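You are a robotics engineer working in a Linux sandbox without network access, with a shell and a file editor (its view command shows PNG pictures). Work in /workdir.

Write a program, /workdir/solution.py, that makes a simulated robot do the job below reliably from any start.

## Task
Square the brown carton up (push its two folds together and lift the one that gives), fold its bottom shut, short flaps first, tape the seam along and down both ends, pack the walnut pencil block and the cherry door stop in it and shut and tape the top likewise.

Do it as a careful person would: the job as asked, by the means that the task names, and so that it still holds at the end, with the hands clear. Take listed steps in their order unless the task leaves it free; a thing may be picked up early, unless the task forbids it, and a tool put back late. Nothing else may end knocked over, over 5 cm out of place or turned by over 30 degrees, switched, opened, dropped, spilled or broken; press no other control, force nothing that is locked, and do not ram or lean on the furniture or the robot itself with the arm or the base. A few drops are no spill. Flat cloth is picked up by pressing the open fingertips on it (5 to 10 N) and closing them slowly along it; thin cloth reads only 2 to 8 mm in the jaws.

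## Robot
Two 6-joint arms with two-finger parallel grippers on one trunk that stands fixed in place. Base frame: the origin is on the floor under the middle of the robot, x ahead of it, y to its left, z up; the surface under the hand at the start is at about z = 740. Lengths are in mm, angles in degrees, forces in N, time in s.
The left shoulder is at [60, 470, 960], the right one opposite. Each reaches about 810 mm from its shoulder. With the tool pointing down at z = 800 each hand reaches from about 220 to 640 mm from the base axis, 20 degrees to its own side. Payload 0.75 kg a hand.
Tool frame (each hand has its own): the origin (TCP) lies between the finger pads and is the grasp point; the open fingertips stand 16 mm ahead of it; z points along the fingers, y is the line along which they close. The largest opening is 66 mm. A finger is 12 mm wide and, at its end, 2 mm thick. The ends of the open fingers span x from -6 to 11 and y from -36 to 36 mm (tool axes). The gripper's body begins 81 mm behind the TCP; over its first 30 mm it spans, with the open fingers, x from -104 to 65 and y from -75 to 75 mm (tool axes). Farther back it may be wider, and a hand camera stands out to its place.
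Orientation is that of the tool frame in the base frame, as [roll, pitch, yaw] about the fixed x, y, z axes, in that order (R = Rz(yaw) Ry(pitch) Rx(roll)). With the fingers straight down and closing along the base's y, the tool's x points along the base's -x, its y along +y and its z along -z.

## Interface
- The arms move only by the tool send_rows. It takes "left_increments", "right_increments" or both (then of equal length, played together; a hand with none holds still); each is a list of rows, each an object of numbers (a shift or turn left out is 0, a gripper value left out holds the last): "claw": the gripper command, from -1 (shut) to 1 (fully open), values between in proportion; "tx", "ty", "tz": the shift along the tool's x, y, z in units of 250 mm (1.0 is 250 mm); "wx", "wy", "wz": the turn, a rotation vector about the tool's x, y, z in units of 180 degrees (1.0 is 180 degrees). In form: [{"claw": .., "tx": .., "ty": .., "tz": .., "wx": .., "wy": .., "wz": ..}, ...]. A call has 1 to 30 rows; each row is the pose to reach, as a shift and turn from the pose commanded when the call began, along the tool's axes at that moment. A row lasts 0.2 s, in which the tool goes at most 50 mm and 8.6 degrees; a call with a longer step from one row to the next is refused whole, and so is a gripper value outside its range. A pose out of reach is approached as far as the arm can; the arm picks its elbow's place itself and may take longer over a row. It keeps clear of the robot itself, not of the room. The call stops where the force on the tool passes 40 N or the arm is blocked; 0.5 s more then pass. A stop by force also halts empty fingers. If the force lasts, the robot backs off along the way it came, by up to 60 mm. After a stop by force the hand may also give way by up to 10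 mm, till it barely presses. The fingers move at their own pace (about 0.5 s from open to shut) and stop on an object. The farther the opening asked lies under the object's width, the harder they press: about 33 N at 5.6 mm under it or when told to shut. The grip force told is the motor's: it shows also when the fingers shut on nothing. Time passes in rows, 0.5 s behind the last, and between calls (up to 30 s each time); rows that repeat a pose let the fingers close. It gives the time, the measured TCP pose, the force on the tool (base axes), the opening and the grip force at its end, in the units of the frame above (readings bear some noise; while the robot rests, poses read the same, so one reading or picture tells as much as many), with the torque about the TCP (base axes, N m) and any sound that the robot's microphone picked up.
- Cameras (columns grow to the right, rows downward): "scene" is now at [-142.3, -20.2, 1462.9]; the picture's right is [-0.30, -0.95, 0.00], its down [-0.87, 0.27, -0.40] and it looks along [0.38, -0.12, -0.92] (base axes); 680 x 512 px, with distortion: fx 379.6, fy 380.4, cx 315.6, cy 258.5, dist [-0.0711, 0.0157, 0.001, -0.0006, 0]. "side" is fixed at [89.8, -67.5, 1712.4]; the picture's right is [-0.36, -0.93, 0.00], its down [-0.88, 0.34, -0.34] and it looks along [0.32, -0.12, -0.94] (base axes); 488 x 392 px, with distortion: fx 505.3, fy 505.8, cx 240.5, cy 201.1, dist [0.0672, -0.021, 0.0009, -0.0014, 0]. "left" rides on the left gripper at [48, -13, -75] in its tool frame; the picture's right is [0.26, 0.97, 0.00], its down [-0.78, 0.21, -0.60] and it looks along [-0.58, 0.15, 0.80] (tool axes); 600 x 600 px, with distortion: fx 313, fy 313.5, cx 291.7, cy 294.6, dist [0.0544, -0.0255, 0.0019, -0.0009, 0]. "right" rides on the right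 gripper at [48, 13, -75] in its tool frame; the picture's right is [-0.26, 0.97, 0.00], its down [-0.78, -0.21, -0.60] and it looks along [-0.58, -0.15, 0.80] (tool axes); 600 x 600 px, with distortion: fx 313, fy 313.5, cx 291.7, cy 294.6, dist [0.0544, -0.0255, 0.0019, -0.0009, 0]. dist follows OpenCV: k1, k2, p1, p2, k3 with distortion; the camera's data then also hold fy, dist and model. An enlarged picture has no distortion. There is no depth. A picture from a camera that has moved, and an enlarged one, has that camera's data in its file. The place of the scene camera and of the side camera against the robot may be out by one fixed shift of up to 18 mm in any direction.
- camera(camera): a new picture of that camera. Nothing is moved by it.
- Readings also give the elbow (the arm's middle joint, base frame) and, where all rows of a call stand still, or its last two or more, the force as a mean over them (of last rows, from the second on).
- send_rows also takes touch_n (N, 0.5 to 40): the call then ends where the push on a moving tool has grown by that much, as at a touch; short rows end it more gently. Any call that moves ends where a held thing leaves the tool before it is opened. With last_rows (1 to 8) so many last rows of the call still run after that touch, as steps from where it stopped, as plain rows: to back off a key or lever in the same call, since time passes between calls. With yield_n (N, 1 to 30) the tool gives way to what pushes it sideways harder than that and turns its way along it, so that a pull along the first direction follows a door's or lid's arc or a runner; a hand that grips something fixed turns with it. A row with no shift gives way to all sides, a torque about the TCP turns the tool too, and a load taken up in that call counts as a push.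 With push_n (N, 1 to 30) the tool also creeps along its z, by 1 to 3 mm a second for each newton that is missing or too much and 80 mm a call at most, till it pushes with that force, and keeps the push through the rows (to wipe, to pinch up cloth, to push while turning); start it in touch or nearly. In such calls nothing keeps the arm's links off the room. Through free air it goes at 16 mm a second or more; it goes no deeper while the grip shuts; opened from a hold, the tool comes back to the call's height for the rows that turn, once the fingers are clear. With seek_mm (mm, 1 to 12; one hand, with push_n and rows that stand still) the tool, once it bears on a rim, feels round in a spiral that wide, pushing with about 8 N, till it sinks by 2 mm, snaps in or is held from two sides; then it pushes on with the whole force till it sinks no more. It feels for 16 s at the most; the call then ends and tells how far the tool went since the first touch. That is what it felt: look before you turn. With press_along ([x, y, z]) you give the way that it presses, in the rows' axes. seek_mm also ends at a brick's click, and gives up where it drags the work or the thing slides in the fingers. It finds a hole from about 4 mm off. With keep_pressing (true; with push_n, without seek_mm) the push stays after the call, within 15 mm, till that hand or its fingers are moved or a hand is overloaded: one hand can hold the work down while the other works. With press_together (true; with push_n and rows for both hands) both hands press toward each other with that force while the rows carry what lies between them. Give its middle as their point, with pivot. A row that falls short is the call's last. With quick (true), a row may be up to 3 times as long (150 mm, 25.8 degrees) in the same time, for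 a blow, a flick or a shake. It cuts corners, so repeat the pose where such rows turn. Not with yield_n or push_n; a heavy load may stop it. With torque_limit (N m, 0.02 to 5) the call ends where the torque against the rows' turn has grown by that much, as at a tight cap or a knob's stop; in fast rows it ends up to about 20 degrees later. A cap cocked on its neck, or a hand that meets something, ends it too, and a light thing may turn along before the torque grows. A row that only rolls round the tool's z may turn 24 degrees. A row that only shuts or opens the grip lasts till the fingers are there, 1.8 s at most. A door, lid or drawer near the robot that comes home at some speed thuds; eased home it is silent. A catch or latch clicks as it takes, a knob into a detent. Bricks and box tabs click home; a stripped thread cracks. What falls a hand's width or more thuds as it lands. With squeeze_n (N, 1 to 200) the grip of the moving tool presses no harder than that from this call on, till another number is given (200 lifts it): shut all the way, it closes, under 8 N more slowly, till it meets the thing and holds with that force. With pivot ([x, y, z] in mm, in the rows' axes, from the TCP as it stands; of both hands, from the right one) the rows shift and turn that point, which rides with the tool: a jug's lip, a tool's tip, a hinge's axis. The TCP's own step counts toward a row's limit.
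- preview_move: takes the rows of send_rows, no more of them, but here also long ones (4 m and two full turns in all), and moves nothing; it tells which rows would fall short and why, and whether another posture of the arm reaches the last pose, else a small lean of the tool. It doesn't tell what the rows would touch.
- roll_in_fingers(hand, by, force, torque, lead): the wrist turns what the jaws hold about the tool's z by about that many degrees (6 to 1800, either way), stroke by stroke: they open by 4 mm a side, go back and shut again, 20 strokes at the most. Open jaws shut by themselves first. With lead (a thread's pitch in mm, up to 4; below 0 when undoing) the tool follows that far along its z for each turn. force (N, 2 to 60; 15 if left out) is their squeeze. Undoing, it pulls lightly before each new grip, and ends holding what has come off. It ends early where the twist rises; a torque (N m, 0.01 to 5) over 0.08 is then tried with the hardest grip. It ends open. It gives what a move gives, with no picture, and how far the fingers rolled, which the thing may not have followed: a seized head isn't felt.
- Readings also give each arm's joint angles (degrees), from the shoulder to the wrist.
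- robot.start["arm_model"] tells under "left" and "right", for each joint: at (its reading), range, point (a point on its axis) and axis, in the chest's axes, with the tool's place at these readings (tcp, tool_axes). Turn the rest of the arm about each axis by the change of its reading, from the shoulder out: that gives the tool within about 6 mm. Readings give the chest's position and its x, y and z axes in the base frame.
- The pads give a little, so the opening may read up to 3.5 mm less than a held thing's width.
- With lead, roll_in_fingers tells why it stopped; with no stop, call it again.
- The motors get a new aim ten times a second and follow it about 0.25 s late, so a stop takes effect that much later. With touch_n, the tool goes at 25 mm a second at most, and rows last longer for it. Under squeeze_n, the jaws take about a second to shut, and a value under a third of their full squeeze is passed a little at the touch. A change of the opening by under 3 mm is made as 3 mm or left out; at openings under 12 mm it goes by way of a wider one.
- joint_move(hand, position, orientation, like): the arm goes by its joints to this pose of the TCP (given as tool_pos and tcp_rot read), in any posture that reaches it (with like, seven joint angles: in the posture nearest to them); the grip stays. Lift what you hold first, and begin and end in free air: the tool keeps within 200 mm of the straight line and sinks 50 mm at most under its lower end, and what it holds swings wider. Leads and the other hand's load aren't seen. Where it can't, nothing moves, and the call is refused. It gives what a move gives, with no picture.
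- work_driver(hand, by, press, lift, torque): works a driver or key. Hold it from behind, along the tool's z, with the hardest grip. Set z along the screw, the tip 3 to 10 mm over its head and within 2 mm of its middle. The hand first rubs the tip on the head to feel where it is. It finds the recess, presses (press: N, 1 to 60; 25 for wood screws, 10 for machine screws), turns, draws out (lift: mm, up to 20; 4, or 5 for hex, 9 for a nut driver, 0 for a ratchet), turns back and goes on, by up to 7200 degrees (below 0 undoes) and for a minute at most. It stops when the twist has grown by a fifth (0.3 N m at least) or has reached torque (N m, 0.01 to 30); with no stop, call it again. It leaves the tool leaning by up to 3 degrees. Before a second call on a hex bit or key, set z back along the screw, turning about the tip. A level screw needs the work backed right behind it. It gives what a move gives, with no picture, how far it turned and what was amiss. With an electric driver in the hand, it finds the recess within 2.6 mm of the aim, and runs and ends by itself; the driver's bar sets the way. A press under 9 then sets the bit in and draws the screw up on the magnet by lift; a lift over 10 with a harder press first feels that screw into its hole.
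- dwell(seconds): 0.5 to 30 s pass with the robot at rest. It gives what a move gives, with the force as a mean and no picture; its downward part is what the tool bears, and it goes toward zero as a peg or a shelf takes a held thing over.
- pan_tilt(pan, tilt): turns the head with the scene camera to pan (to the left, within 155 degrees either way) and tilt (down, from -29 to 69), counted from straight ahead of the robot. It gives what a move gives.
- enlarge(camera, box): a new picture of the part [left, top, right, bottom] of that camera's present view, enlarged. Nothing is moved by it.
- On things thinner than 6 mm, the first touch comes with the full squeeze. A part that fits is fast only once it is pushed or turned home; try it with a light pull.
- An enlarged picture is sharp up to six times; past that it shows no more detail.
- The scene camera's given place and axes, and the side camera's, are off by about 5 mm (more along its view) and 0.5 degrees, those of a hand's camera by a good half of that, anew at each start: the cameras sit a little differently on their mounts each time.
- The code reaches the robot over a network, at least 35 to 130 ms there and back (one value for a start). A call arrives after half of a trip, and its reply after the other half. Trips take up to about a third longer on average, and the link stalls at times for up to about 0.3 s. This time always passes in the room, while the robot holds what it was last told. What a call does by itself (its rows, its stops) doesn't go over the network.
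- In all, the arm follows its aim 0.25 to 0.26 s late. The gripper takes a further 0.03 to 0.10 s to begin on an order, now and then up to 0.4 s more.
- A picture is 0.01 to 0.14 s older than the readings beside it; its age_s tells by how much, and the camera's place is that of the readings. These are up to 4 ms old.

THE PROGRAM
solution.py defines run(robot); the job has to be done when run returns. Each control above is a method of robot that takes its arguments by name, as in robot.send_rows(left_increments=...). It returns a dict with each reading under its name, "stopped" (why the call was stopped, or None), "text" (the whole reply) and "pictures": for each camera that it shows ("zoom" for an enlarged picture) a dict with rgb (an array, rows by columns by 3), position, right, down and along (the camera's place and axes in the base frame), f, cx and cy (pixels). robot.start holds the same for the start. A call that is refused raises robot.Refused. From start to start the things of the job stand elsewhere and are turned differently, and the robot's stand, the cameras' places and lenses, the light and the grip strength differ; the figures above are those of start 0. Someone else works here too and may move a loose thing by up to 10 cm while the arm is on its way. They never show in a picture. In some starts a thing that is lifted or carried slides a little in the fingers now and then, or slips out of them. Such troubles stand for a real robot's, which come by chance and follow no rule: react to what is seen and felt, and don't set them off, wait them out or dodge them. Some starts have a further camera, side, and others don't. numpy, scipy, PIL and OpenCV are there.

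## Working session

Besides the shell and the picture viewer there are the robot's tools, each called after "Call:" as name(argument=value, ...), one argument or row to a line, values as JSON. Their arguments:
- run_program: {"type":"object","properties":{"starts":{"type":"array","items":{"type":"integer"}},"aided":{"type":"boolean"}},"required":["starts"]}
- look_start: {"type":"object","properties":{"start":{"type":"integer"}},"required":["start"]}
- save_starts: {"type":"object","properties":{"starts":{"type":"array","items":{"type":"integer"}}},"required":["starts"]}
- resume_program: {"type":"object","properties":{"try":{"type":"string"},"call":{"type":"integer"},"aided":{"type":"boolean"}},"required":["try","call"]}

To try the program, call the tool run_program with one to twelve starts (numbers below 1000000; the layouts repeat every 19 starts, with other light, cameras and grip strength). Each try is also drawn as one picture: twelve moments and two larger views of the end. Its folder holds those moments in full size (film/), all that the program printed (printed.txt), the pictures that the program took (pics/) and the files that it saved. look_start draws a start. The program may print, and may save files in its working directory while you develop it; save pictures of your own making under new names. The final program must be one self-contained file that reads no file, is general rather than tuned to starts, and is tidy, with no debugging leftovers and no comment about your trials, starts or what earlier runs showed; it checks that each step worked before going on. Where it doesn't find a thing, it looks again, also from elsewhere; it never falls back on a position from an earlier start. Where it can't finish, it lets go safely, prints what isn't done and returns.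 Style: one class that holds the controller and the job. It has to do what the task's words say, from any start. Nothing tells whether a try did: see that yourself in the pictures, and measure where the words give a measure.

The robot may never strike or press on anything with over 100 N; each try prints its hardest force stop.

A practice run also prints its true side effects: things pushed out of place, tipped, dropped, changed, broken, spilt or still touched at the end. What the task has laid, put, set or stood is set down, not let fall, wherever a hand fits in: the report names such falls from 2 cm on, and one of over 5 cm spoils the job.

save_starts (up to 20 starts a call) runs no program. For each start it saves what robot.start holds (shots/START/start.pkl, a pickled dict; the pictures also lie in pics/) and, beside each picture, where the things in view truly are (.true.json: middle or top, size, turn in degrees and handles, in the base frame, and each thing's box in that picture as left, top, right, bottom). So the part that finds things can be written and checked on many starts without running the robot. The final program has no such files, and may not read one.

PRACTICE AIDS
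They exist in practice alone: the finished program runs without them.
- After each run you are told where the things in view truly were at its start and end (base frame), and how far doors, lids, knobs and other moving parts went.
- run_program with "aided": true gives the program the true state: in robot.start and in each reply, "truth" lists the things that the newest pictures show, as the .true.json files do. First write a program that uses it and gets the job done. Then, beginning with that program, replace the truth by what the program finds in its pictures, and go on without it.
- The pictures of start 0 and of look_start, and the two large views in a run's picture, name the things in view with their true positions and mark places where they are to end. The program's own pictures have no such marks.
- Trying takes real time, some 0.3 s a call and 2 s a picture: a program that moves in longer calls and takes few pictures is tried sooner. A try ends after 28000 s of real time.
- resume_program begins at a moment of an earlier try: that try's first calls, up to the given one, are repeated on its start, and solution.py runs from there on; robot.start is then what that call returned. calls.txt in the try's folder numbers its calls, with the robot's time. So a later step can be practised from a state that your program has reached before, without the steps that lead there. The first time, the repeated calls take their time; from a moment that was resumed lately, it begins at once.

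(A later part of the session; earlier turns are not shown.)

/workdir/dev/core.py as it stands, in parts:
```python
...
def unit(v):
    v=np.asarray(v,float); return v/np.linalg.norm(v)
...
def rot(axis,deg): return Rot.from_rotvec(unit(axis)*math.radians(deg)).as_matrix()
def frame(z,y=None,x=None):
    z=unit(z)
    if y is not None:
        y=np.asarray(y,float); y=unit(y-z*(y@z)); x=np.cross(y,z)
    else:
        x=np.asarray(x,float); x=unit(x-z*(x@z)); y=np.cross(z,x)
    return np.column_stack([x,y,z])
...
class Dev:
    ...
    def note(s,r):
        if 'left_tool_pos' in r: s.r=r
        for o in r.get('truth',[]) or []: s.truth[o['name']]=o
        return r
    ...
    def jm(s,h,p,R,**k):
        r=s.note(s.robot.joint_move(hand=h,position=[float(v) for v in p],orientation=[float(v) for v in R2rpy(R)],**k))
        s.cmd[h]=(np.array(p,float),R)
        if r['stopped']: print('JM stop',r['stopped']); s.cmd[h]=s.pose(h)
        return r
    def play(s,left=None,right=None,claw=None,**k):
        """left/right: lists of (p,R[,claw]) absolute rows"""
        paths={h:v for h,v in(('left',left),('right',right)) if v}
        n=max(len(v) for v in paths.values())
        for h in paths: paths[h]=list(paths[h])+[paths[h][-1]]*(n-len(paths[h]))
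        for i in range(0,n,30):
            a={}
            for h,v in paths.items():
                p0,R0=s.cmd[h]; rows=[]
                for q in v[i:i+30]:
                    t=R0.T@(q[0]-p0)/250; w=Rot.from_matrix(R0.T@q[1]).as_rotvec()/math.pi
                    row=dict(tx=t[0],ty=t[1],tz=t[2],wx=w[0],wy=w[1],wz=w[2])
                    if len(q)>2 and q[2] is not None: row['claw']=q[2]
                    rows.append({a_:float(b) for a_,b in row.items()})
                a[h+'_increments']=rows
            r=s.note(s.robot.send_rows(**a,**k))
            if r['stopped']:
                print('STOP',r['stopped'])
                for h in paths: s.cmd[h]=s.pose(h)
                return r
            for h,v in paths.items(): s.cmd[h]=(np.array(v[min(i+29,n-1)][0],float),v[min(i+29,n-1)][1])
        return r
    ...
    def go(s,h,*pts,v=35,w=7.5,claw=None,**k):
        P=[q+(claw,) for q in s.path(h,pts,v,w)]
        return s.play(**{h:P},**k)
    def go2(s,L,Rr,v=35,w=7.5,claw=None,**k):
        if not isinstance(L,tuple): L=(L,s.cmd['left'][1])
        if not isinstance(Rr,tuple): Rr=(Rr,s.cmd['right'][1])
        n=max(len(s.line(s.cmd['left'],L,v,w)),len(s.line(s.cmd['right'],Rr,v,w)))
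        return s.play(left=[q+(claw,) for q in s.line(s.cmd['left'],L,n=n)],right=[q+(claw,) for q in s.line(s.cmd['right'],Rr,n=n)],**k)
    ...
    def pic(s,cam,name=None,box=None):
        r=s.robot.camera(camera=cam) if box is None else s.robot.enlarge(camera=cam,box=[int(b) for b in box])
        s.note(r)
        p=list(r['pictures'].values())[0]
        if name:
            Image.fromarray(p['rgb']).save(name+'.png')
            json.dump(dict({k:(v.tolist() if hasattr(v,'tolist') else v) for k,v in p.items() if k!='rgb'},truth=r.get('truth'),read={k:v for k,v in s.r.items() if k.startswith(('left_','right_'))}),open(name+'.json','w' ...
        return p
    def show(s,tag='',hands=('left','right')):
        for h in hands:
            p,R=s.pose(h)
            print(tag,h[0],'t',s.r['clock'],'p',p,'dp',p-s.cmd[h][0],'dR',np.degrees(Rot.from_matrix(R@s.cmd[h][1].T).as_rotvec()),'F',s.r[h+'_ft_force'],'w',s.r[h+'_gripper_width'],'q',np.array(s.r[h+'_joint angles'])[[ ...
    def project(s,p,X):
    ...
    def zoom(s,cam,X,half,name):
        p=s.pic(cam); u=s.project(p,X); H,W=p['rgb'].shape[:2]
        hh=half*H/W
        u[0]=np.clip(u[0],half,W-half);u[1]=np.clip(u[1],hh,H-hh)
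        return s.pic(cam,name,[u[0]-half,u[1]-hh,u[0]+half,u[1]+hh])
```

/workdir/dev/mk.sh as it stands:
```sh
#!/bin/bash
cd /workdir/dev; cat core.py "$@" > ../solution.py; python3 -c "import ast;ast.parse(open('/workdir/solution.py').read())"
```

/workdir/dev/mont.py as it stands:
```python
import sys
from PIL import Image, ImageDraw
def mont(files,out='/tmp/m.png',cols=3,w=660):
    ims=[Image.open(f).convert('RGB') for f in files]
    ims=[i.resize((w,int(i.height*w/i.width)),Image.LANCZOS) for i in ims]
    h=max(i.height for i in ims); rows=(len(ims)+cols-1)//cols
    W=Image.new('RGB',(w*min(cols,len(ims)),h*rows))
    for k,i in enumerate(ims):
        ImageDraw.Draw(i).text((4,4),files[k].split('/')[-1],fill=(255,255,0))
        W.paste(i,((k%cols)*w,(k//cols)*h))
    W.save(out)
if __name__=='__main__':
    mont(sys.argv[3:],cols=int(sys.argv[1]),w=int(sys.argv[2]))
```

View /tmp/m.png

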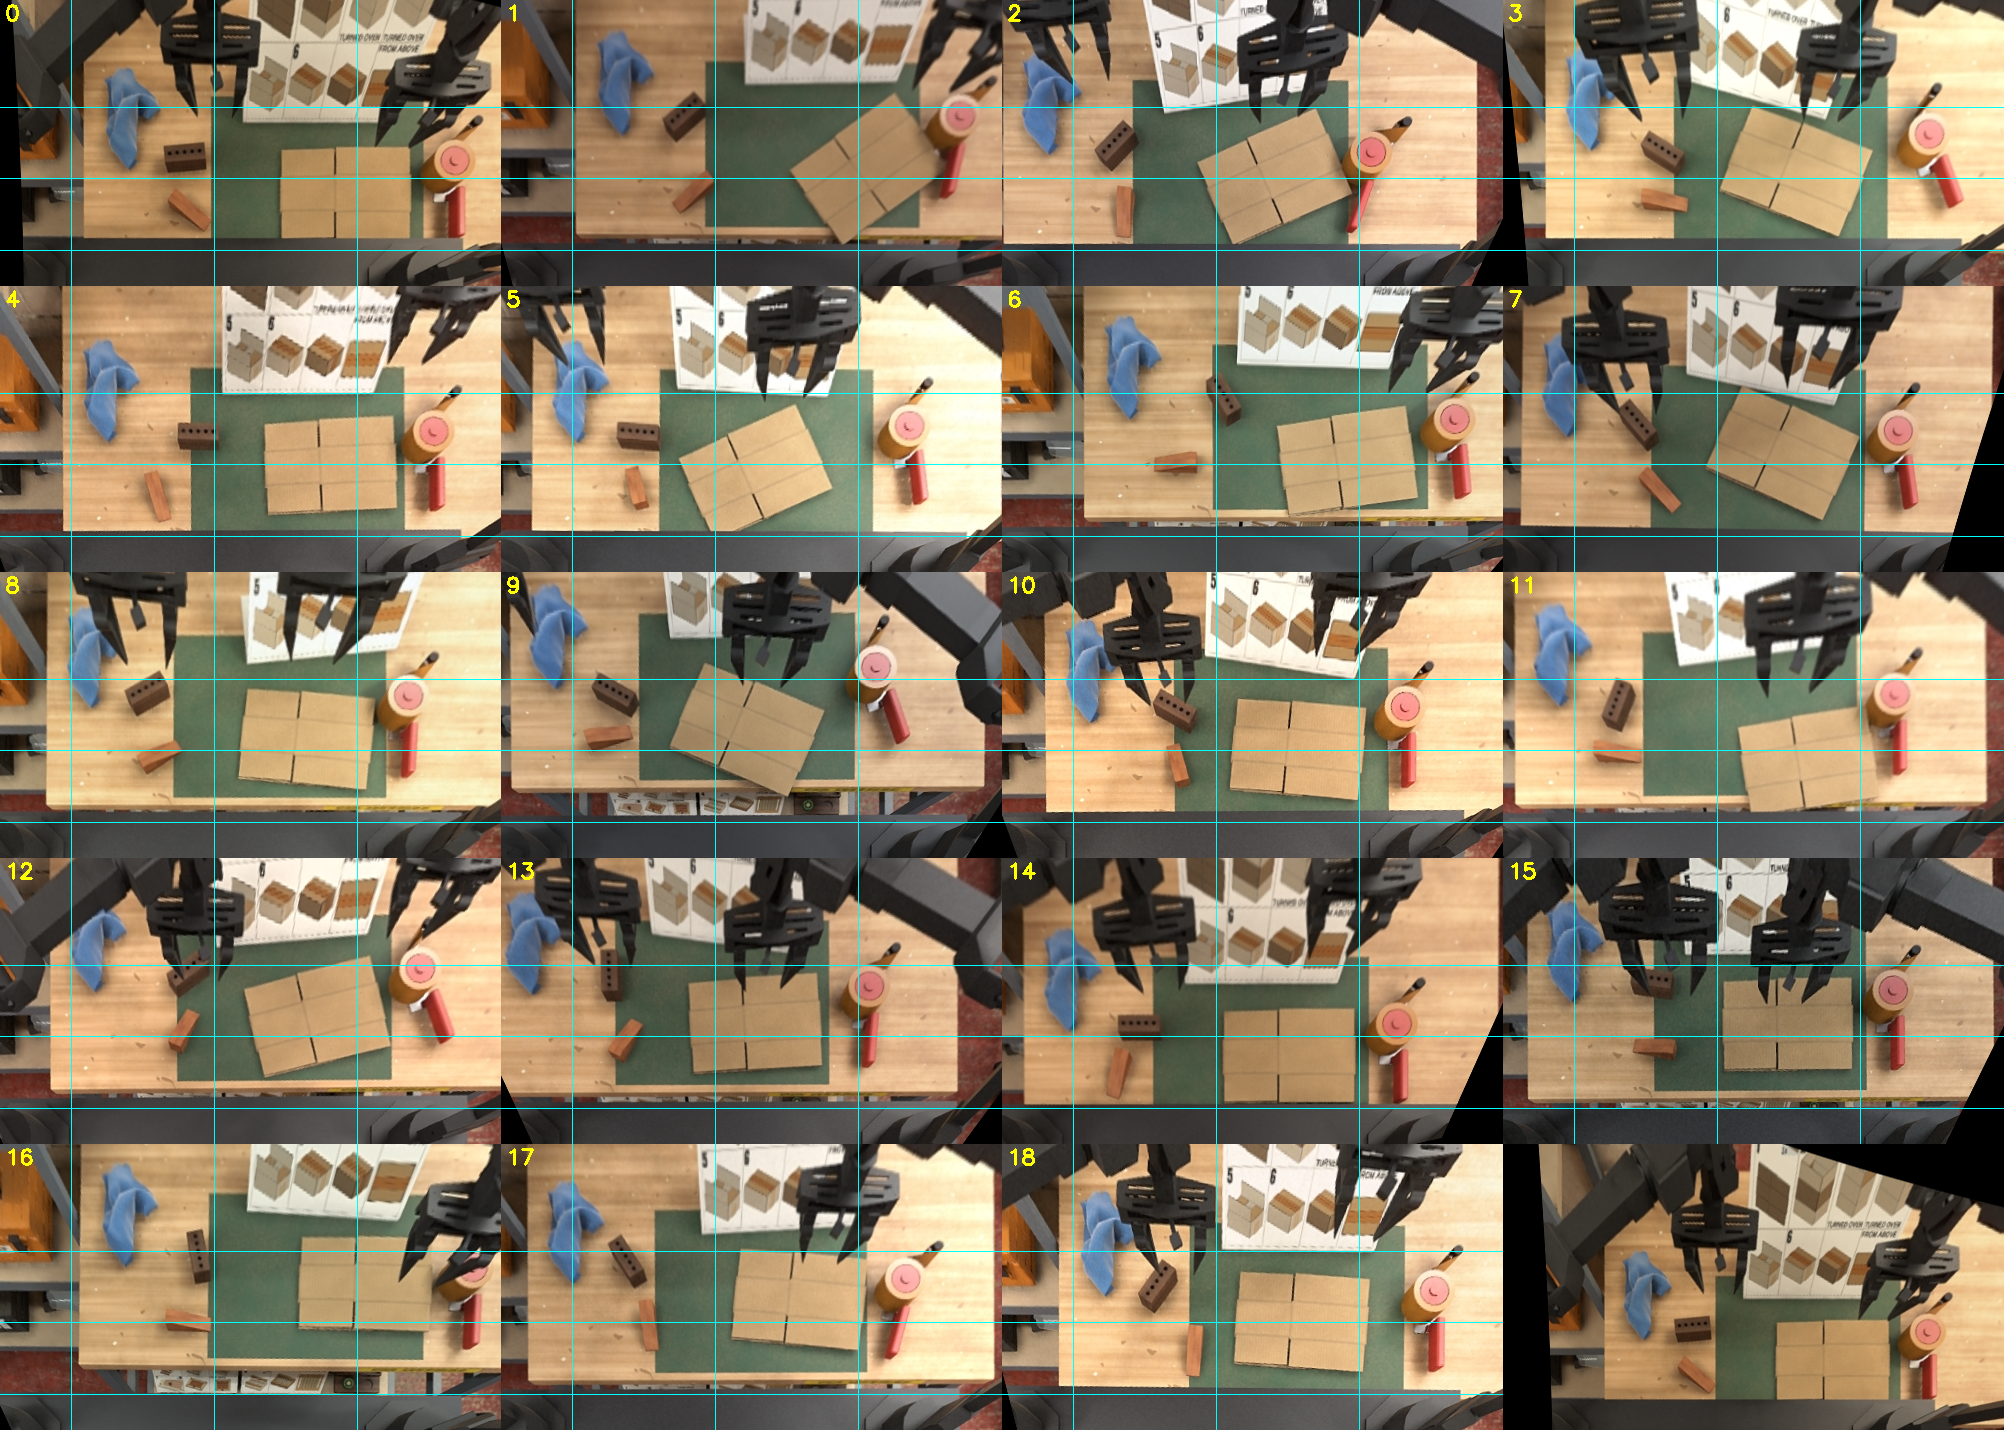

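```bash
cd /workdir/dev; cat >> core.py <<'EOF'
    def walls(s,tag=''):
        s.pic('scene'); T=s.truth
        c=T.get('brown carton',{})
        print(tag,'t',s.r['clock'],'C',c.get('centre'),c.get('yaw'),c.get('tilt'),{k[13:].replace(' flap','').replace('bottom','B').replace('top','T'):round(v['now']) for k,v in T.items() if 'now' in v and k.startswith('brown')})
def ori(head,elev,roll=0):
    a,e=math.radians(head),math.radians(elev)
    return frame([math.cos(e)*math.cos(a),math.cos(e)*math.sin(a),-math.sin(e)],[-math.sin(a),math.cos(a),0])@rot([0,0,1],roll)
def tcp(tip,R,off=(0,0,16)): return (np.array(tip,float)-R@np.array(off,float),R)
EOF
cat > e2.py <<'EOF'
def run(robot):
    d=Dev(robot)
    d.note(robot.pan_tilt(pan=-8,tilt=55))
    R=ori(45,90)
    d.jm('left',[330,300,950],ori(-45,70))
    d.jm('right',[345,-235,850],R)
    d.go('right',[345,-235,785]); d.show('above',['right'])
    for z in (775,770,765,760,755,750,745):
        d.go('right',[345,-235,z]); d.show(str(z),['right'])
    d.walls('pressed'); d.zoom('scene',[345,-200,760],130,'a')
    d.go('right',[345,-135,745],v=10); d.show('dragged',['right']); d.walls('dragged')
    d.go('right',[345,-135,880]); d.walls()
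    c=np.array(d.truth['brown carton']['centre']); A=c[1]+105; C=A-360; x=c[0]
    RL=ori(-90,75); RR=ori(90,55,90)
    d.jm('left',*tcp([x,A+25,830],RL,(-6,0,16)))
    d.go('left',tcp([x,A+25,745],RL,(11,0,16)),v=20); d.show('L',['left'])
    d.go('left',tcp([x,A+8,741],RL,(11,0,16)),v=10); d.show('L',['left'])
    low=(0,-34*np.sign(RR[2,1]),16)
    d.jm('right',*tcp([x,C-20,830],RR,low))
    d.go('right',tcp([x,C-20,750],RR,low),v=20); d.show('R',['right'])
    d.go('right',tcp([x,C-20,738],RR,low),v=5); d.show('R',['right'])
    d.zoom('scene',[345,C+180,760],130,'b'); d.pic('right','b_r'); d.pic('left','b_l')
    for k in (0,10,20):
        d.go('right',tcp([x,C+k,738],RR,low),v=5); d.show('push%d'%k); d.walls()
    d.pic('right','c_r')
    B=C+20+150
    for a in (5,10,15,20,30,40,50,60):
        d.go('right',tcp([x,B-150*math.cos(math.radians(a))+5,738+150*math.sin(math.radians(a))],RR,low),v=8); d.show('a%d'%a,['right']); d.walls()
        if a in(20,60): d.zoom('scene',[345,C+180,760],130,'d%d'%a)
EOF
./mk.sh e2.py
```

```text
(no output)
```

Call:
run_program(
  starts=[14],
  aided=true,
)

```text
start 14: the program ran to its end; ended at 48 s after 55 calls; force stops 6, the hardest at 50 N; side effects: order left is still touched; order right is still touched; picture: runs/004_start14/film.png
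truly, at the start (base frame, mm): brown carton middle [345.0, -130.0, 742.0], turned -90.0 degrees; walnut pencil block middle [415.0, 200.0, 759.0], turned -90.0 degrees; brown carton inside top [300.0, -130.0, 818.0], turned -90.0 degrees; cherry door stop middle [293.0, 263.0, 757.0], turned 162.0 degrees; brown carton back wall middle [345.0, -280.0, 751.0], turned to 178.0 degrees (shut 90.0, open 0.0); brown carton left wall middle [345.0, -100.0, 748.0], turned to 2.0 degrees (shut 90.0, open 0.0); brown carton back top flap middle [434.0, -280.0, 751.0], turned to 0.0 degrees (shut 90.0, open 0.0); brown carton front top flap middle [434.0, -130.0, 742.0], turned to 0.0 degrees (shut 90.0, open 0.0); brown carton left top flap middle [430.0, -100.0, 748.0], turned to 0.0 degrees (shut 90.0, open 0.0); brown carton back bottom flap middle [256.0, -280.0, 751.0], turned to 0.0 degrees (shut 90.0, open 0.0); brown carton front bottom flap middle [256.0, -130.0, 742.0], turned to 0.0 degrees (shut 90.0, open 0.0); brown carton left bottom flap middle [260.0, -100.0, 748.0], turned to 0.0 degrees (shut 90.0, open 0.0); carton leaflet middle [645.0, -130.0, 873.0], turned -90.0 degrees; red tape gun middle [365.0, -480.0, 769.0], turned 0.0 degrees; blue buffing cloth middle [551.0, 405.0, 758.0], its own corners [[442.0, 376.0, 741.0], [550.0, 402.0, 741.0], [671.0, 472.0, 741.0], [574.0, 341.0, 741.0]], 26% lying open
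truly, at the end (base frame, mm): brown carton middle [351.0, -21.0, 791.0], turned -82.0 degrees; walnut pencil block middle [415.0, 200.0, 759.0], turned -90.0 degrees; brown carton inside top [303.0, 9.0, 860.0], turned -82.0 degrees; cherry door stop middle [293.0, 263.0, 757.0], turned 162.0 degrees; brown carton back wall middle [368.0, -148.0, 870.0], turned to 178.0 degrees (shut 90.0, open 0.0); brown carton right bottom flap middle [287.0, -188.0, 879.0], turned to 0.0 degrees (shut 90.0, open 0.0); brown carton left wall middle [347.0, 8.0, 783.0], turned to 2.0 degrees (shut 90.0, open 0.0); brown carton back bottom flap middle [280.0, -159.0, 871.0], turned to 0.0 degrees (shut 90.0, open 0.0); brown carton left top flap middle [431.0, 19.0, 782.0], turned to 0.0 degrees (shut 90.0, open 0.0); brown carton back top flap middle [456.0, -137.0, 868.0], turned to 0.0 degrees (shut 90.0, open 0.0); brown carton left bottom flap middle [263.0, -2.0, 784.0], turned to 0.0 degrees (shut 90.0, open 0.0); brown carton front top flap middle [439.0, -10.0, 790.0], turned to -0.0 degrees (shut 90.0, open 0.0); brown carton front bottom flap middle [263.0, -32.0, 793.0], turned to -0.0 degrees (shut 90.0, open 0.0); carton leaflet middle [645.0, -130.0, 873.0], turned -90.0 degrees; red tape gun middle [365.0, -480.0, 769.0], turned 0.0 degrees; blue buffing cloth middle [551.0, 405.0, 758.0], its own corners [[442.0, 376.0, 741.0], [550.0, 402.0, 741.0], [671.0, 472.0, 741.0], [574.0, 341.0, 741.0]], 26% lying open
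truly, parts that move: brown carton back wall turns from 90 (shut) to 0 (open) degrees: 178 at the start, 178 to 178 on the way, 178 at the end; brown carton left wall turns from 90 (shut) to 0 (open) degrees: 2 at the start, 2 to 2 on the way, 2 at the end; brown carton back top flap turns from 90 (shut) to 0 (open) degrees: 0 at the start, 0 to 0 on the way, 0 at the end; brown carton front top flap turns from 90 (shut) to 0 (open) degrees: 0 at the start, 0 to 0 on the way, -0 at the end; brown carton left top flap turns from 90 (shut) to 0 (open) degrees: 0 at the start, 0 to 0 on the way, 0 at the end; brown carton back bottom flap turns from 90 (shut) to 0 (open) degrees: 0 at the start, 0 to 0 on the way, 0 at the end; brown carton front bottom flap turns from 90 (shut) to 0 (open) degrees: 0 at the start, 0 to 0 on the way, -0 at the end; brown carton left bottom flap turns from 90 (shut) to 0 (open) degrees: 0 at the start, 0 to 0 on the way, 0 at the end
': 0, 'left B': 0, 'right wall': 2, 'right B': 0, 'right T': 0}
a10 r t 37.5 p [ 348.3 -261.3  786.4] dp [  3.3 -18.3 -10.3] dR [-1.4  0.2 -1.5] F [-0.2, -9.4, -2.7] w 66.0 q [ 19.   21.  131.3  67.1  34.3 -38.9]
 t 37.5 C [348.0, -32.0, 745.0] -85.0 2 {'back wall': 178, 'left wall': 2, 'back T': 0, 'front T': 0, 'left T': 0, 'back B': 0, 'front B': 0, 'left B': 0, 'right wall': 2, 'right B': 0, 'right T': 0}
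a15 r t 38.9 p [ 349.6 -260.5  798.2] dp [  4.6 -20.3 -11.2] dR [-1.5  0.1 -1.8] F [-0.4, -11.4, -2.5] w 66.0 q [ 19.1  18.8 131.1  64.3  35.  -35. ]
 t 38.9 C [348.0, -31.0, 749.0] -84.0 4 {'back wall': 178, 'left wall': 2, 'back T': 0, 'front T': 0, 'left T': 0, 'back B': 0, 'front B': 0, 'left B': 0, 'right wall': 2, 'right B': 0, 'right T': 0}
a20 r t 40.1 p [ 346.2 -248.7  813.1] dp [  1.2 -12.4  -8.8] dR [-1.1  0.2 -0.5] F [0.0, -6.3, -1.3] w 66.0 q [ 21.1  16.6 130.4  61.4  36.3 -30.5]
 t 40.1 C [349.0, -30.0, 757.0] -84.0 8 {'back wall': 178, 'left wall': 2, 'back T': 0, 'front T': 0, 'left T': 0, 'back B': 0, 'front B': 0, 'left B': 0, 'right wall': 2, 'right B': 0, 'right T': 0}
a30 r t 42.4 p [ 341.6 -230.8  837.7] dp [-3.4 -5.6 -7.9] dR [-0.8  0.4  0.2] F [0.6, -1.4, -2.9] w 66.0 q [ 24.1  13.  128.9  56.9  38.  -22.3]
 t 42.4 C [349.0, -29.0, 768.0] -84.0 15 {'back wall': 178, 'left wall': 2, 'back T': 0, 'front T': 0, 'left T': 0, 'back B': 0, 'front B': 0, 'left B': 0, 'right wall': 2, 'right B': 0, 'right T': 0}
a40 r t 44.0 p [ 341.4 -215.   858.5] dp [-3.6 -4.8 -8.5] dR [-0.9  0.4  0.3] F [0.9, -0.3, -2.7] w 66.0 q [ 26.8  10.6 126.7  52.8  39.3 -14.5]
 t 44.0 C [349.0, -27.0, 777.0] -84.0 20 {'back wall': 178, 'left wall': 2, 'back T': 0, 'front T': 0, 'left T': 0, 'back B': 0, 'front B': 0, 'left B': 0, 'right wall': 2, 'right B': 0, 'right T': 0}
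a50 r t 45.7 p [ 341.4 -196.5  875.2] dp [ -3.6  -4.8 -10.3] dR [-1.   0.5  0.3] F [0.6, 0.2, -2.8] w 66.0 q [ 29.7   9.4 123.8  49.4  40.3  -7.5]
 t 45.7 C [349.0, -24.0, 785.0] -84.0 24 {'back wall': 178, 'left wall': 2, 'back T': 0, 'front T': 0, 'left T': 0, 'back B': 0, 'front B': 0, 'left B': 0, 'right wall': 2, 'right B': 0, 'right T': 0}
a60 r t 47.3 p [ 346.8 -181.9  891.3] dp [  1.8 -11.6  -9.2] dR [-1.2  0.1 -0.5] F [-1.0, -5.9, 0.1] w 66.0 q [ 31.7   8.7 120.6  46.   41.   -0.8]
 t 47.3 C [351.0, -21.0, 791.0] -82.0 28 {'back wall': 178, 'left wall': 2, 'back T': 0, 'front T': 0, 'left T': 0, 'back B': 0, 'front B': 0, 'left B': 0, 'right wall': 2, 'right B': 0, 'right T': 0}
```

```bash
cd /workdir/runs/004_start14; cut -c1-150 printed.txt | head -42; python3 ../../dev/mont.py 3 560 a.png b.png b_r.png c_r.png d20.png d60.png
```

```text
above r t 6.0 p [ 344.  -234.9  785.5] dp [-1.   0.1  0.5] dR [-0.3  0.4 -0.2] F [0.0, -0.4, 1.0] w 66.0 q [ 39.6  23.4 115.6   0.1  41.5  -5.3]
775 r t 6.8 p [ 344.2 -234.7  774.6] dp [-0.8  0.3 -0.4] dR [-0.2  0.4 -0.2] F [1.0, 0.4, 0.7] w 66.0 q [ 39.6  25.  115.8   0.1  39.7  -5.3]
770 r t 7.6 p [ 344.2 -235.   769.6] dp [-0.8  0.  -0.4] dR [-0.2  0.4 -0.2] F [0.4, 1.1, 2.7] w 66.0 q [ 39.6  25.8 115.8   0.1  38.9  -5.3]
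765 r t 8.5 p [ 344.4 -235.   768.3] dp [-0.6  0.   3.3] dR [-0.2  0.4 -0.4] F [-5.2, -3.7, 16.3] w 65.8 q [ 39.5  25.9 115.8   0.1  38.7  -5.2]
760 r t 9.3 p [ 344.9 -234.7  768.3] dp [-0.1  0.3  8.3] dR [-0.1  0.2 -0.5] F [-9.5, -7.7, 30.3] w 65.8 q [ 39.5  25.9 115.8   0.1  38.5  -5.1]
STOP stopped in row 1 (right hand): the force on the tool passed its limit at 43 N (the readings are from after the stop); the commanded pose is now t
755 r t 10.5 p [ 345.7 -233.8  768.7] dp [0. 0. 0.] dR [0. 0. 0.] F [0.0, -0.1, 2.4] w 65.8 q [ 39.5  25.9 115.9   0.1  38.2  -5.1]
STOP stopped in row 1 (right hand): the force on the tool passed its limit at 47 N (the readings are from after the stop); the commanded pose is now t
750 r t 11.7 p [ 348.  -231.9  768.4] dp [0. 0. 0.] dR [0. 0. 0.] F [-1.1, -0.2, 1.9] w 65.8 q [ 39.6  25.9 115.8   0.1  37.4  -5. ]
STOP stopped in row 1 (right hand): the force on the tool passed its limit at 48 N (the readings are from after the stop); the commanded pose is now t
745 r t 12.8 p [ 348.8 -231.   768.5] dp [0. 0. 0.] dR [0. 0. 0.] F [-1.0, -0.9, 2.5] w 65.8 q [ 39.5  25.8 116.1   0.3  36.5  -5.2]
pressed t 12.8 C [350.0, -126.0, 745.0] -90.0 2 {'back wall': 178, 'left wall': 2, 'back T': 0, 'front T': 0, 'left T': 0, 'back B': 0, 'front B': 0, 
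dragged r t 16.3 p [ 362.3 -135.8  769.2] dp [17.3 -0.8 24.2] dR [ 1.7 -2.  -0.8] F [-4.0, -10.6, 30.1] w 66.0 q [48.1 34.2 99.2 -0.8 42.4  5. ]
dragged t 16.3 C [355.0, -33.0, 744.0] -86.0 1 {'back wall': 178, 'left wall': 2, 'back T': 0, 'front T': 0, 'left T': 0, 'back B': 0, 'front B': 0, '
 t 17.9 C [345.0, -34.0, 742.0] -87.0 0 {'back wall': 178, 'left wall': 2, 'back T': 0, 'front T': 0, 'left T': 0, 'back B': 0, 'front B': 0, 'left B'
L l t 21.4 p [341.6  95.3 757.4] dp [-3.4  5.8 -5.9] dR [1.1 0.6 0.1] F [-2.6, 2.2, 1.2] w 66.0 q [ 49.1  36.  100.1  16.7  34.8 -53.8]
L l t 22.4 p [345.   83.3 755.7] dp [ 0.  10.8 -3.6] dR [1.1 0.9 1.8] F [-4.5, 8.6, 6.9] w 65.4 q [ 49.8  37.7  97.   15.9  35.9 -50.5]
R r t 25.8 p [ 343.4 -290.1  782.3] dp [-1.6  0.2 -0.3] dR [-0.   0.3  0.3] F [0.4, 0.8, 0.7] w 66.0 q [ 12.9  21.4 133.5  67.   37.6 -46.6]
R r t 27.1 p [ 343.1 -290.8  772.8] dp [-1.9 -0.5  2.2] dR [ 0.2  0.7 -0.5] F [-7.3, -4.4, 19.5] w 65.0 q [ 12.7  23.3 133.5  69.6  37.  -49. ]
STOP stopped in row 4 (right hand): the force on the tool passed its limit at 50 N (the readings are from after the stop); the commanded pose is now t
push0 l t 29.9 p [345.7  81.6 755.7] dp [ 0.7  9.1 -3.6] dR [1.  0.7 1.6] F [-2.6, 3.4, 7.1] w 65.5 q [ 49.8  37.9  96.7  15.9  35.9 -50.7]
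push0 r t 29.9 p [ 344.6 -290.8  773.2] dp [0. 0. 0.] dR [0. 0. 0.] F [-0.7, 0.3, 3.4] w 65.8 q [ 12.7  23.3 133.6  70.3  36.8 -46.6]
 t 29.9 C [343.0, -37.0, 742.0] -86.0 0 {'back wall': 178, 'left wall': 2, 'back T': 0, 'front T': 0, 'left T': 0, 'back B': 0, 'front B': 0, 'left B'
STOP stopped in row 6 (right hand): the force on the tool passed its limit at 49 N (the readings are from after the stop); the commanded pose is now t
push10 l t 31.8 p [346.   81.6 755.8] dp [ 1.   9.1 -3.5] dR [0.9 0.6 1.3] F [0.9, 0.0, 1.7] w 65.8 q [ 49.8  37.9  96.7  15.9  35.7 -50.9]
push10 r t 31.8 p [ 345.6 -290.3  773. ] dp [0. 0. 0.] dR [0. 0. 0.] F [-1.0, 0.0, 0.1] w 65.8 q [ 12.8  23.2 133.6  70.4  36.4 -45.1]
 t 31.8 C [343.0, -37.0, 742.0] -86.0 0 {'back wall': 178, 'left wall': 2, 'back T': 0, 'front T': 0, 'left T': 0, 'back B': 0, 'front B': 0, 'left B'
STOP stopped in row 8 (right hand): the force on the tool passed its limit at 49 N (the readings are from after the stop); the commanded pose is now t
push20 l t 34.1 p [345.9  81.8 755.8] dp [ 0.9  9.3 -3.5] dR [0.9 0.6 1.3] F [-0.4, 0.6, 2.5] w 65.8 q [ 49.8  37.9  96.7  15.9  35.7 -51. ]
push20 r t 34.1 p [ 345.1 -281.5  772.8] dp [0. 0. 0.] dR [0. 0. 0.] F [-1.7, 0.1, 1.8] w 65.8 q [ 14.9  23.2 133.3  71.3  35.2 -43.2]
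 t 34.1 C [343.0, -37.0, 742.0] -86.0 0 {'back wall': 178, 'left wall': 2, 'back T': 0, 'front T': 0, 'left T': 0, 'back B': 0, 'front B': 0, 'left B'
a5 r t 36.3 p [ 347.1 -261.9  775.7] dp [  2.1 -17.1  -8. ] dR [-1.2  0.4 -1.4] F [0.6, -9.5, -1.2] w 66.0 q [ 18.8  23.1 131.4  70.1  33.9 -42.7]
 t 36.3 C [348.0, -32.0, 742.0] -85.0 0 {'back wall': 178, 'left wall': 2, 'back T': 0, 'front T': 0, 'left T': 0, 'back B': 0, 'front B': 0, 'left B'
a10 r t 37.5 p [ 348.3 -261.3  786.4] dp [  3.3 -18.3 -10.3] dR [-1.4  0.2 -1.5] F [-0.2, -9.4, -2.7] w 66.0 q [ 19.   21.  131.3  67.1  34.3 -38.9]
 t 37.5 C [348.0, -32.0, 745.0] -85.0 2 {'back wall': 178, 'left wall': 2, 'back T': 0, 'front T': 0, 'left T': 0, 'back B': 0, 'front B': 0, 'left B'
a15 r t 38.9 p [ 349.6 -260.5  798.2] dp [  4.6 -20.3 -11.2] dR [-1.5  0.1 -1.8] F [-0.4, -11.4, -2.5] w 66.0 q [ 19.1  18.8 131.1  64.3  35.  -35. ]
 t 38.9 C [348.0, -31.0, 749.0] -84.0 4 {'back wall': 178, 'left wall': 2, 'back T': 0, 'front T': 0, 'left T': 0, 'back B': 0, 'front B': 0, 'left B'
a20 r t 40.1 p [ 346.2 -248.7  813.1] dp [  1.2 -12.4  -8.8] dR [-1.1  0.2 -0.5] F [0.0, -6.3, -1.3] w 66.0 q [ 21.1  16.6 130.4  61.4  36.3 -30.5]
 t 40.1 C [349.0, -30.0, 757.0] -84.0 8 {'back wall': 178, 'left wall': 2, 'back T': 0, 'front T': 0, 'left T': 0, 'back B': 0, 'front B': 0, 'left B'
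a30 r t 42.4 p [ 341.6 -230.8  837.7] dp [-3.4 -5.6 -7.9] dR [-0.8  0.4  0.2] F [0.6, -1.4, -2.9] w 66.0 q [ 24.1  13.  128.9  56.9  38.  -22.3]
 t 42.4 C [349.0, -29.0, 768.0] -84.0 15 {'back wall': 178, 'left wall': 2, 'back T': 0, 'front T': 0, 'left T': 0, 'back B': 0, 'front B': 0, 'left B
a40 r t 44.0 p [ 341.4 -215.   858.5] dp [-3.6 -4.8 -8.5] dR [-0.9  0.4  0.3] F [0.9, -0.3, -2.7] w 66.0 q [ 26.8  10.6 126.7  52.8  39.3 -14.5]
```

View /tmp/m.png

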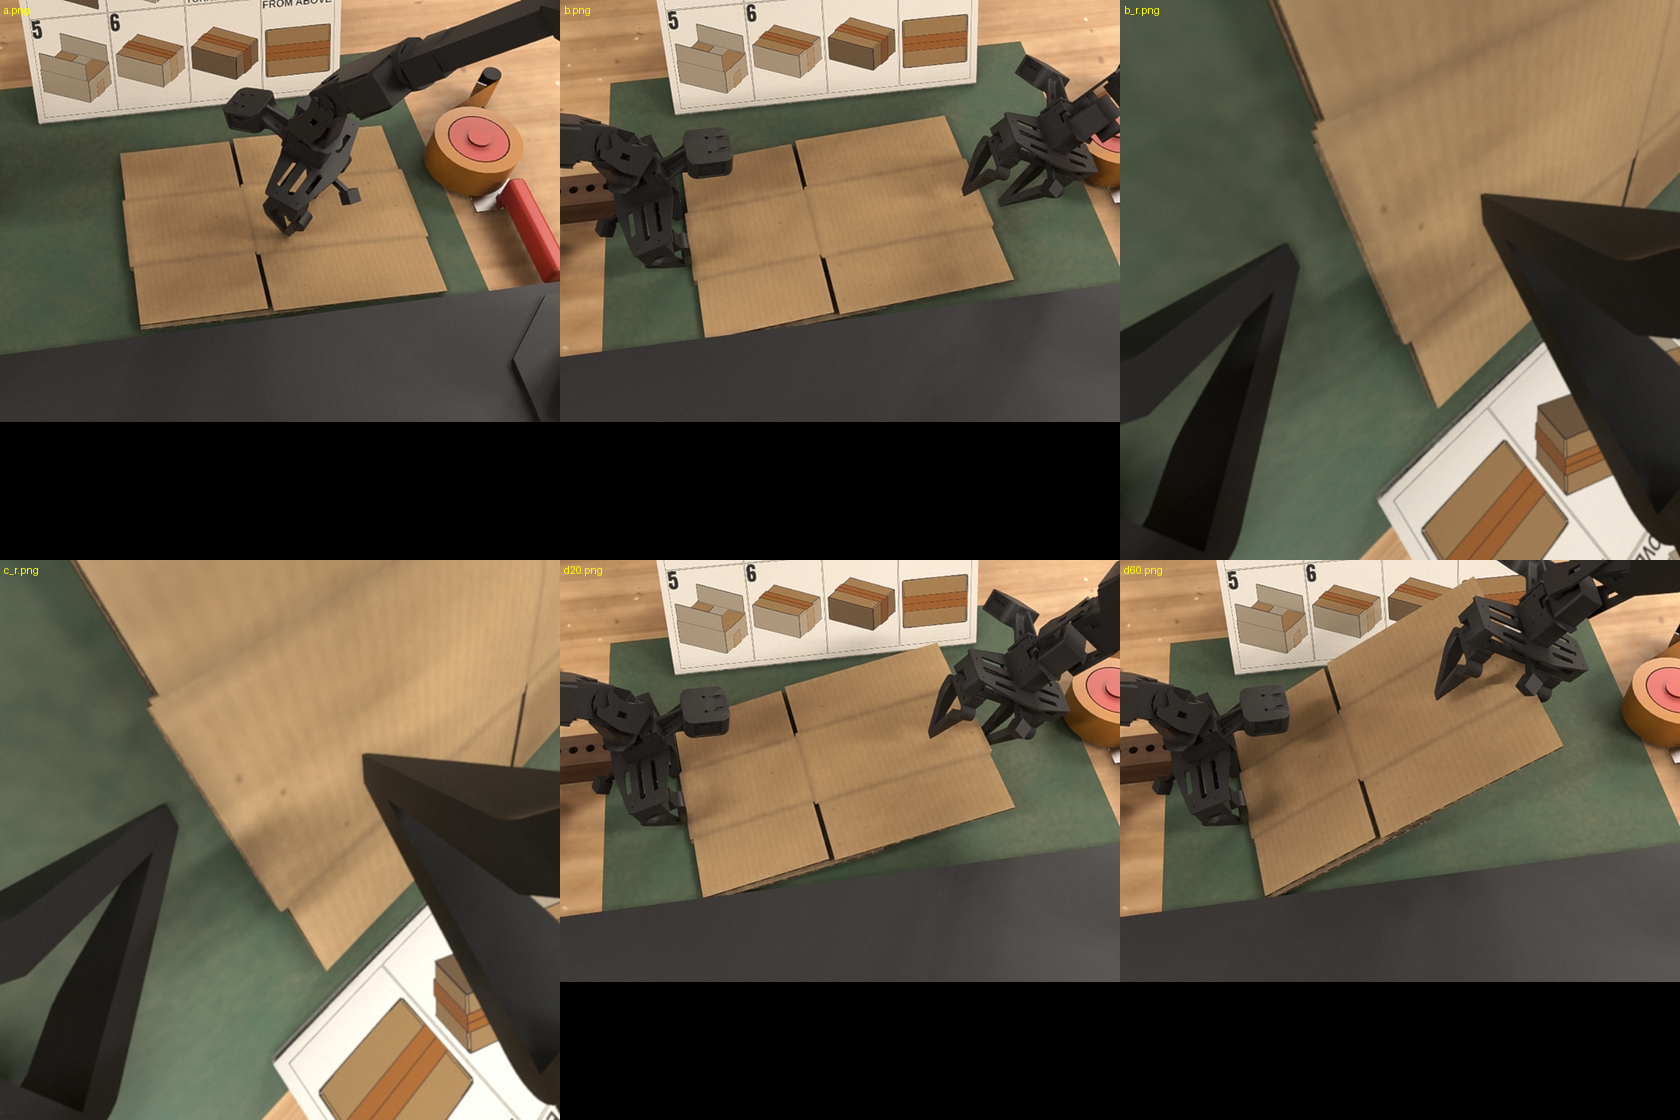

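```bash
cd /workdir/dev; grep -m1 STOP ../runs/004_start14/printed.txt; sed -i "s/s.pic('scene'); T=s.truth/T=s.truth/" core.py
python3 - <<'EOF'
import re
s=open('core.py').read()
s=s.replace("""{k[13:].replace(' flap','').replace('bottom','B').replace('top','T'):round(v['now']) for k,v in T.items() if 'now' in v and k.startswith('brown')})""",
"""'W',[round(T.get('brown carton %s wall'%w,{'now':-999})['now']) for w in('left','right')],*[e[0].upper()+' '+str([round(T.get('brown carton %s %s flap'%(w,e),{'now':-999})['now']) for w in('left','right','front','back')]) for e in('bottom','top')])""")
s=s.replace("print('STOP',r['stopped'])","print('STOP',r['stopped'][:90])")
s=s.replace(""",'q',np.array(s.r[h+'_joint angles'])[[0,1,3,4,5,6]])""",""",*(['q',np.array(s.r[h+'_joint angles'])[[0,1,3,4,5,6]].round()] if q else []))""").replace("hands=('left','right')):","hands=('left','right'),q=False):")
open('core.py','w').write(s)
EOF
cat > e2.py <<'EOF'
def run(robot):
    d=Dev(robot)
    d.note(robot.pan_tilt(pan=-8,tilt=55))
    R=ori(45,90)
    d.jm('left',[330,300,950],ori(-45,70))
    d.jm('right',[345,-200,850],R)
    d.go('right',[345,-200,775],[345,-200,766],v=15); d.show('above',['right'])
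    d.go('right',[345,-100,766],v=10); d.show('dragged',['right']); d.walls('dragged')
    d.go('right',[345,-100,880]); d.walls()
    c=np.array(d.truth['brown carton']['centre']); A=c[1]+105; C=A-360; x=c[0]
    RL=ori(-90,75); RR=ori(90,55,90)
    d.jm('left',*tcp([x,A+25,830],RL,(-6,0,16)))
    d.go('left',tcp([x,A+25,745],RL,(11,0,16)),v=20); d.show('L',['left'])
    d.go('left',tcp([x,A+8,741],RL,(11,0,16)),v=10); d.show('L',['left'])
    low=(0,-34*np.sign(RR[2,1]),16)
    d.jm('right',*tcp([x,C-20,830],RR,low))
    d.go('right',tcp([x,C-20,750],RR,low),v=20); d.show('R',['right'])
    d.go('right',tcp([x,C-20,743],RR,low),v=5); d.show('R',['right'])
    for k,z in ((0,743),(15,743),(25,748),(35,754),(45,758),(55,760),(65,762),(75,765),(85,780)):
        d.go2(tcp([x,A+8-k*0.5,741],RL,(11,0,16)),tcp([x,C+k,z],RR,low),v=5); d.show('push%d'%k); d.walls()
        if k in(25,55,85): d.zoom('scene',[345,C+180,760],130,'d%d'%k)
        if d.truth['brown carton left wall']['now']>20: break
    d.zoom('scene',[345,C+180,760],130,'e')
EOF
./mk.sh e2.py
```

```text
STOP stopped in row 1 (right hand): the force on the tool passed its limit at 43 N (the readings are from after the stop); the commanded pose is now the measured one
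```

Call:
run_program(
  starts=[14],
  aided=true,
)

```text
start 14: the program ran to its end; ended at 41 s after 29 calls; force stops 1, the hardest at 41 N; side effects: order is still touched; order right is still touched; order left bottom is still touched; order front bottom is still touched; picture: runs/005_start14/film.png
truly, at the start (base frame, mm): brown carton middle [345.0, -130.0, 742.0], turned -90.0 degrees; walnut pencil block middle [415.0, 200.0, 759.0], turned -90.0 degrees; brown carton inside top [300.0, -130.0, 818.0], turned -90.0 degrees; cherry door stop middle [293.0, 263.0, 757.0], turned 162.0 degrees; brown carton back wall middle [345.0, -280.0, 751.0], turned to 178.0 degrees (shut 90.0, open 0.0); brown carton left wall middle [345.0, -100.0, 748.0], turned to 2.0 degrees (shut 90.0, open 0.0); brown carton back top flap middle [434.0, -280.0, 751.0], turned to 0.0 degrees (shut 90.0, open 0.0); brown carton front top flap middle [434.0, -130.0, 742.0], turned to 0.0 degrees (shut 90.0, open 0.0); brown carton left top flap middle [430.0, -100.0, 748.0], turned to 0.0 degrees (shut 90.0, open 0.0); brown carton back bottom flap middle [256.0, -280.0, 751.0], turned to 0.0 degrees (shut 90.0, open 0.0); brown carton front bottom flap middle [256.0, -130.0, 742.0], turned to 0.0 degrees (shut 90.0, open 0.0); brown carton left bottom flap middle [260.0, -100.0, 748.0], turned to 0.0 degrees (shut 90.0, open 0.0); carton leaflet middle [645.0, -130.0, 873.0], turned -90.0 degrees; red tape gun middle [365.0, -480.0, 769.0], turned 0.0 degrees; blue buffing cloth middle [551.0, 405.0, 758.0], its own corners [[442.0, 376.0, 741.0], [550.0, 402.0, 741.0], [671.0, 472.0, 741.0], [574.0, 341.0, 741.0]], 26% lying open
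truly, at the end (base frame, mm): brown carton middle [401.0, -41.0, 747.0], turned -98.0 degrees; walnut pencil block middle [415.0, 200.0, 759.0], turned -90.0 degrees; brown carton inside top [357.0, -31.0, 824.0], turned -98.0 degrees; cherry door stop middle [293.0, 263.0, 757.0], turned 162.0 degrees; brown carton right top flap middle [460.0, -231.0, 760.0], turned to -0.0 degrees (shut 90.0, open 0.0); brown carton right wall middle [376.0, -219.0, 760.0], turned to 2.1 degrees (shut 90.0, open 0.0); brown carton left wall middle [405.0, -11.0, 752.0], turned to 2.1 degrees (shut 90.0, open 0.0); brown carton back top flap middle [468.0, -201.0, 765.0], turned to 0.0 degrees (shut 90.0, open 0.0); brown carton back wall middle [380.0, -189.0, 765.0], turned to 177.9 degrees (shut 90.0, open 0.0); brown carton left bottom flap middle [321.0, 1.0, 752.0], turned to 0.4 degrees (shut 90.0, open 0.0); brown carton left top flap middle [489.0, -23.0, 752.0], turned to 0.0 degrees (shut 90.0, open 0.0); brown carton front bottom flap middle [313.0, -29.0, 747.0], turned to -0.1 degrees (shut 90.0, open 0.0); brown carton right bottom flap middle [292.0, -207.0, 760.0], turned to -0.0 degrees (shut 90.0, open 0.0); brown carton front top flap middle [489.0, -53.0, 748.0], turned to 0.0 degrees (shut 90.0, open 0.0); brown carton back bottom flap middle [292.0, -177.0, 765.0], turned to 0.0 degrees (shut 90.0, open 0.0); red tape gun middle [365.0, -480.0, 769.0], turned 0.0 degrees
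truly, parts that move: brown carton back wall turns from 90 (shut) to 0 (open) degrees: 178 at the start, 177.9 to 178 on the way, 177.9 at the end; brown carton left wall turns from 90 (shut) to 0 (open) degrees: 2 at the start, 2 to 2.1 on the way, 2.1 at the end; brown carton back top flap turns from 90 (shut) to 0 (open) degrees: 0 at the start, 0 to 0 on the way, 0 at the end; brown carton front top flap turns from 90 (shut) to 0 (open) degrees: 0 at the start, 0 to 0 on the way, 0 at the end; brown carton left top flap turns from 90 (shut) to 0 (open) degrees: 0 at the start, 0 to 0 on the way, 0 at the end; brown carton back bottom flap turns from 90 (shut) to 0 (open) degrees: 0 at the start, 0 to 0 on the way, 0 at the end; brown carton front bottom flap turns from 90 (shut) to 0 (open) degrees: 0 at the start, -0.1 to 0 on the way, -0.1 at the end; brown carton left bottom flap turns from 90 (shut) to 0 (open) degrees: 0 at the start, 0 to 0.4 on the way, 0.4 at the end
9] B [0, -999, 0, 0] T [0, -999, 0, 0]
push25 l t 23.5 p [377.3  80.  755.6] dp [ 3.3 23.  -3.7] dR [2.3 1.4 0.8] F [-17.3, 26.3, 23.6] w 64.0
push25 r t 23.5 p [ 380.9 -275.6  773. ] dp [  6.9 -27.3  -7.6] dR [-1.2  0.2 -3. ] F [-1.5, -13.6, 0.3] w 66.0
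 t 23.5 C [379.0, -44.0, 742.0] -100.0 0 W [2, -999] B [0, -999, 0, 0] T [0, -999, 0, 0]
STOP stopped in row 3 (left hand): the force on the tool passed its limit at 41 N (the readings
push35 l t 25.1 p [376.5  79.9 755.9] dp [0. 0. 0.] dR [0. 0. 0.] F [-0.8, 2.6, 8.5] w 65.4
push35 r t 25.1 p [ 382.9 -275.9  773.3] dp [0. 0. 0.] dR [0. 0. 0.] F [0.3, -0.1, 0.3] w 66.0
 t 25.1 C [379.0, -44.0, 742.0] -99.0 0 W [2, -999] B [0, -999, 0, 0] T [0, -999, 0, 0]
push45 l t 27.9 p [390.5  78.5 755.8] dp [16.5 31.5 -3.5] dR [ 2.6 -0.1 -1.5] F [-8.7, 26.6, 12.7] w 66.0
push45 r t 27.9 p [ 392.5 -275.4  776.8] dp [ 18.5 -47.1 -13.8] dR [-2.3  0.1 -5.1] F [2.2, -23.9, -2.8] w 66.1
 t 27.9 C [391.0, -44.0, 743.0] -100.0 1 W [2, -999] B [0, -999, 0, 0] T [0, -999, 0, 0]
STOP stopped in row 3 (right hand): the arm was blocked (hand on something outside); the comman
push55 l t 29.3 p [392.6  78.6 755.5] dp [0. 0. 0.] dR [0. 0. 0.] F [0.9, -0.9, 0.4] w 66.0
push55 r t 29.3 p [ 398.3 -274.4  779.1] dp [0. 0. 0.] dR [0. 0. 0.] F [1.9, -0.7, -0.6] w 66.0
 t 29.3 C [393.0, -43.0, 744.0] -99.0 1 W [2, -999] B [0, -999, 0, 0] T [0, -999, 0, 0]
STOP stopped in row 15 (right hand): the arm was blocked (hand on something outside); the comma
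push65 l t 33.4 p [394.6  78.9 755.3] dp [0. 0. 0.] dR [0. 0. 0.] F [-0.5, 0.7, 1.9] w 66.0
push65 r t 33.4 p [ 403.3 -273.1  780.1] dp [0. 0. 0.] dR [0. 0. 0.] F [0.8, -0.5, -0.3] w 66.0
 t 33.4 C [396.0, -42.0, 744.0] -99.0 1 W [2, -999] B [0, 0, 0, 0] T [0, -999, 0, 0]
STOP stopped in row 15 (right hand): the arm was blocked (hand on something outside); the comma
push75 l t 36.9 p [396.2  78.8 755.4] dp [0. 0. 0.] dR [0. 0. 0.] F [-0.5, 0.5, 3.0] w 66.0
push75 r t 36.9 p [ 408.7 -271.8  782. ] dp [0. 0. 0.] dR [0. 0. 0.] F [1.6, -0.8, -0.1] w 66.0
 t 36.9 C [399.0, -41.0, 745.0] -98.0 2 W [2, -999] B [0, 0, 0, 0] T [0, -999, 0, 0]
STOP stopped in row 15 (right hand): the arm was blocked (hand on something outside); the comma
push85 l t 40.5 p [398.4  78.9 755.4] dp [0. 0. 0.] dR [0. 0. 0.] F [-1.5, 1.2, 4.4] w 66.0
push85 r t 40.5 p [ 412.1 -271.3  790.2] dp [0. 0. 0.] dR [0. 0. 0.] F [2.7, 0.3, -0.4] w 66.0
 t 40.5 C [401.0, -41.0, 747.0] -98.0 3 W [2, -999] B [0, 0, 0, 0] T [0, -999, 0, 0]
```

```bash
cd /workdir/dev; cat >> core.py <<'EOF'
def camR(h):
    sg=1 if h=='right' else -1
    Rc=np.column_stack([[-0.26*sg,0.97,0],[-0.78,-0.21*sg,-0.6],[-0.58,-0.15*sg,0.8]]); U,_,V=np.linalg.svd(Rc)
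    return U@V,np.array([48,13*sg,-75.])
def peek(d,h,target,R,dist,name,half=60,ray=(0.1,0,1)):
    Rc,pc=camR(h)
    p=np.array(target,float)-R@(pc+unit(ray)*dist)
    d.jm(h,p+[0,0,40],R); d.go(h,p); d.show(name,[h]); return d.zoom(h,target,half,name)
EOF
cat > e3.py <<'EOF'
def run(robot):
    d=Dev(robot)
    c=np.array(d.truth['brown carton']['centre']); A=c[1]+105; C=A-360; x=c[0]
    d.jm('left',[330,300,950],ori(-45,70))
    peek(d,'right',[x-50,C,748],ori(30,60),150,'C1',half=70,ray=(-0.3,0,1))
    peek(d,'right',[x-50,C,748],ori(70,55),150,'C2',half=70,ray=(-0.3,0,1))
    peek(d,'right',[x-125,C+180,748],ori(20,75),170,'M',half=130,ray=(-0.3,0,1))
    d.jm('right',[330,-400,950],ori(30,80))
    peek(d,'left',[x-50,A,745],ori(-50,55),150,'A1',half=70,ray=(-0.3,0,1))
    peek(d,'left',[x-50,A,745],ori(-85,50),150,'A2',half=70,ray=(-0.3,0,1))
    peek(d,'left',[x-120,A,745],ori(-70,50),150,'A3',half=90,ray=(-0.3,0,1))
EOF
./mk.sh e3.py
```

```text
(no output)
```

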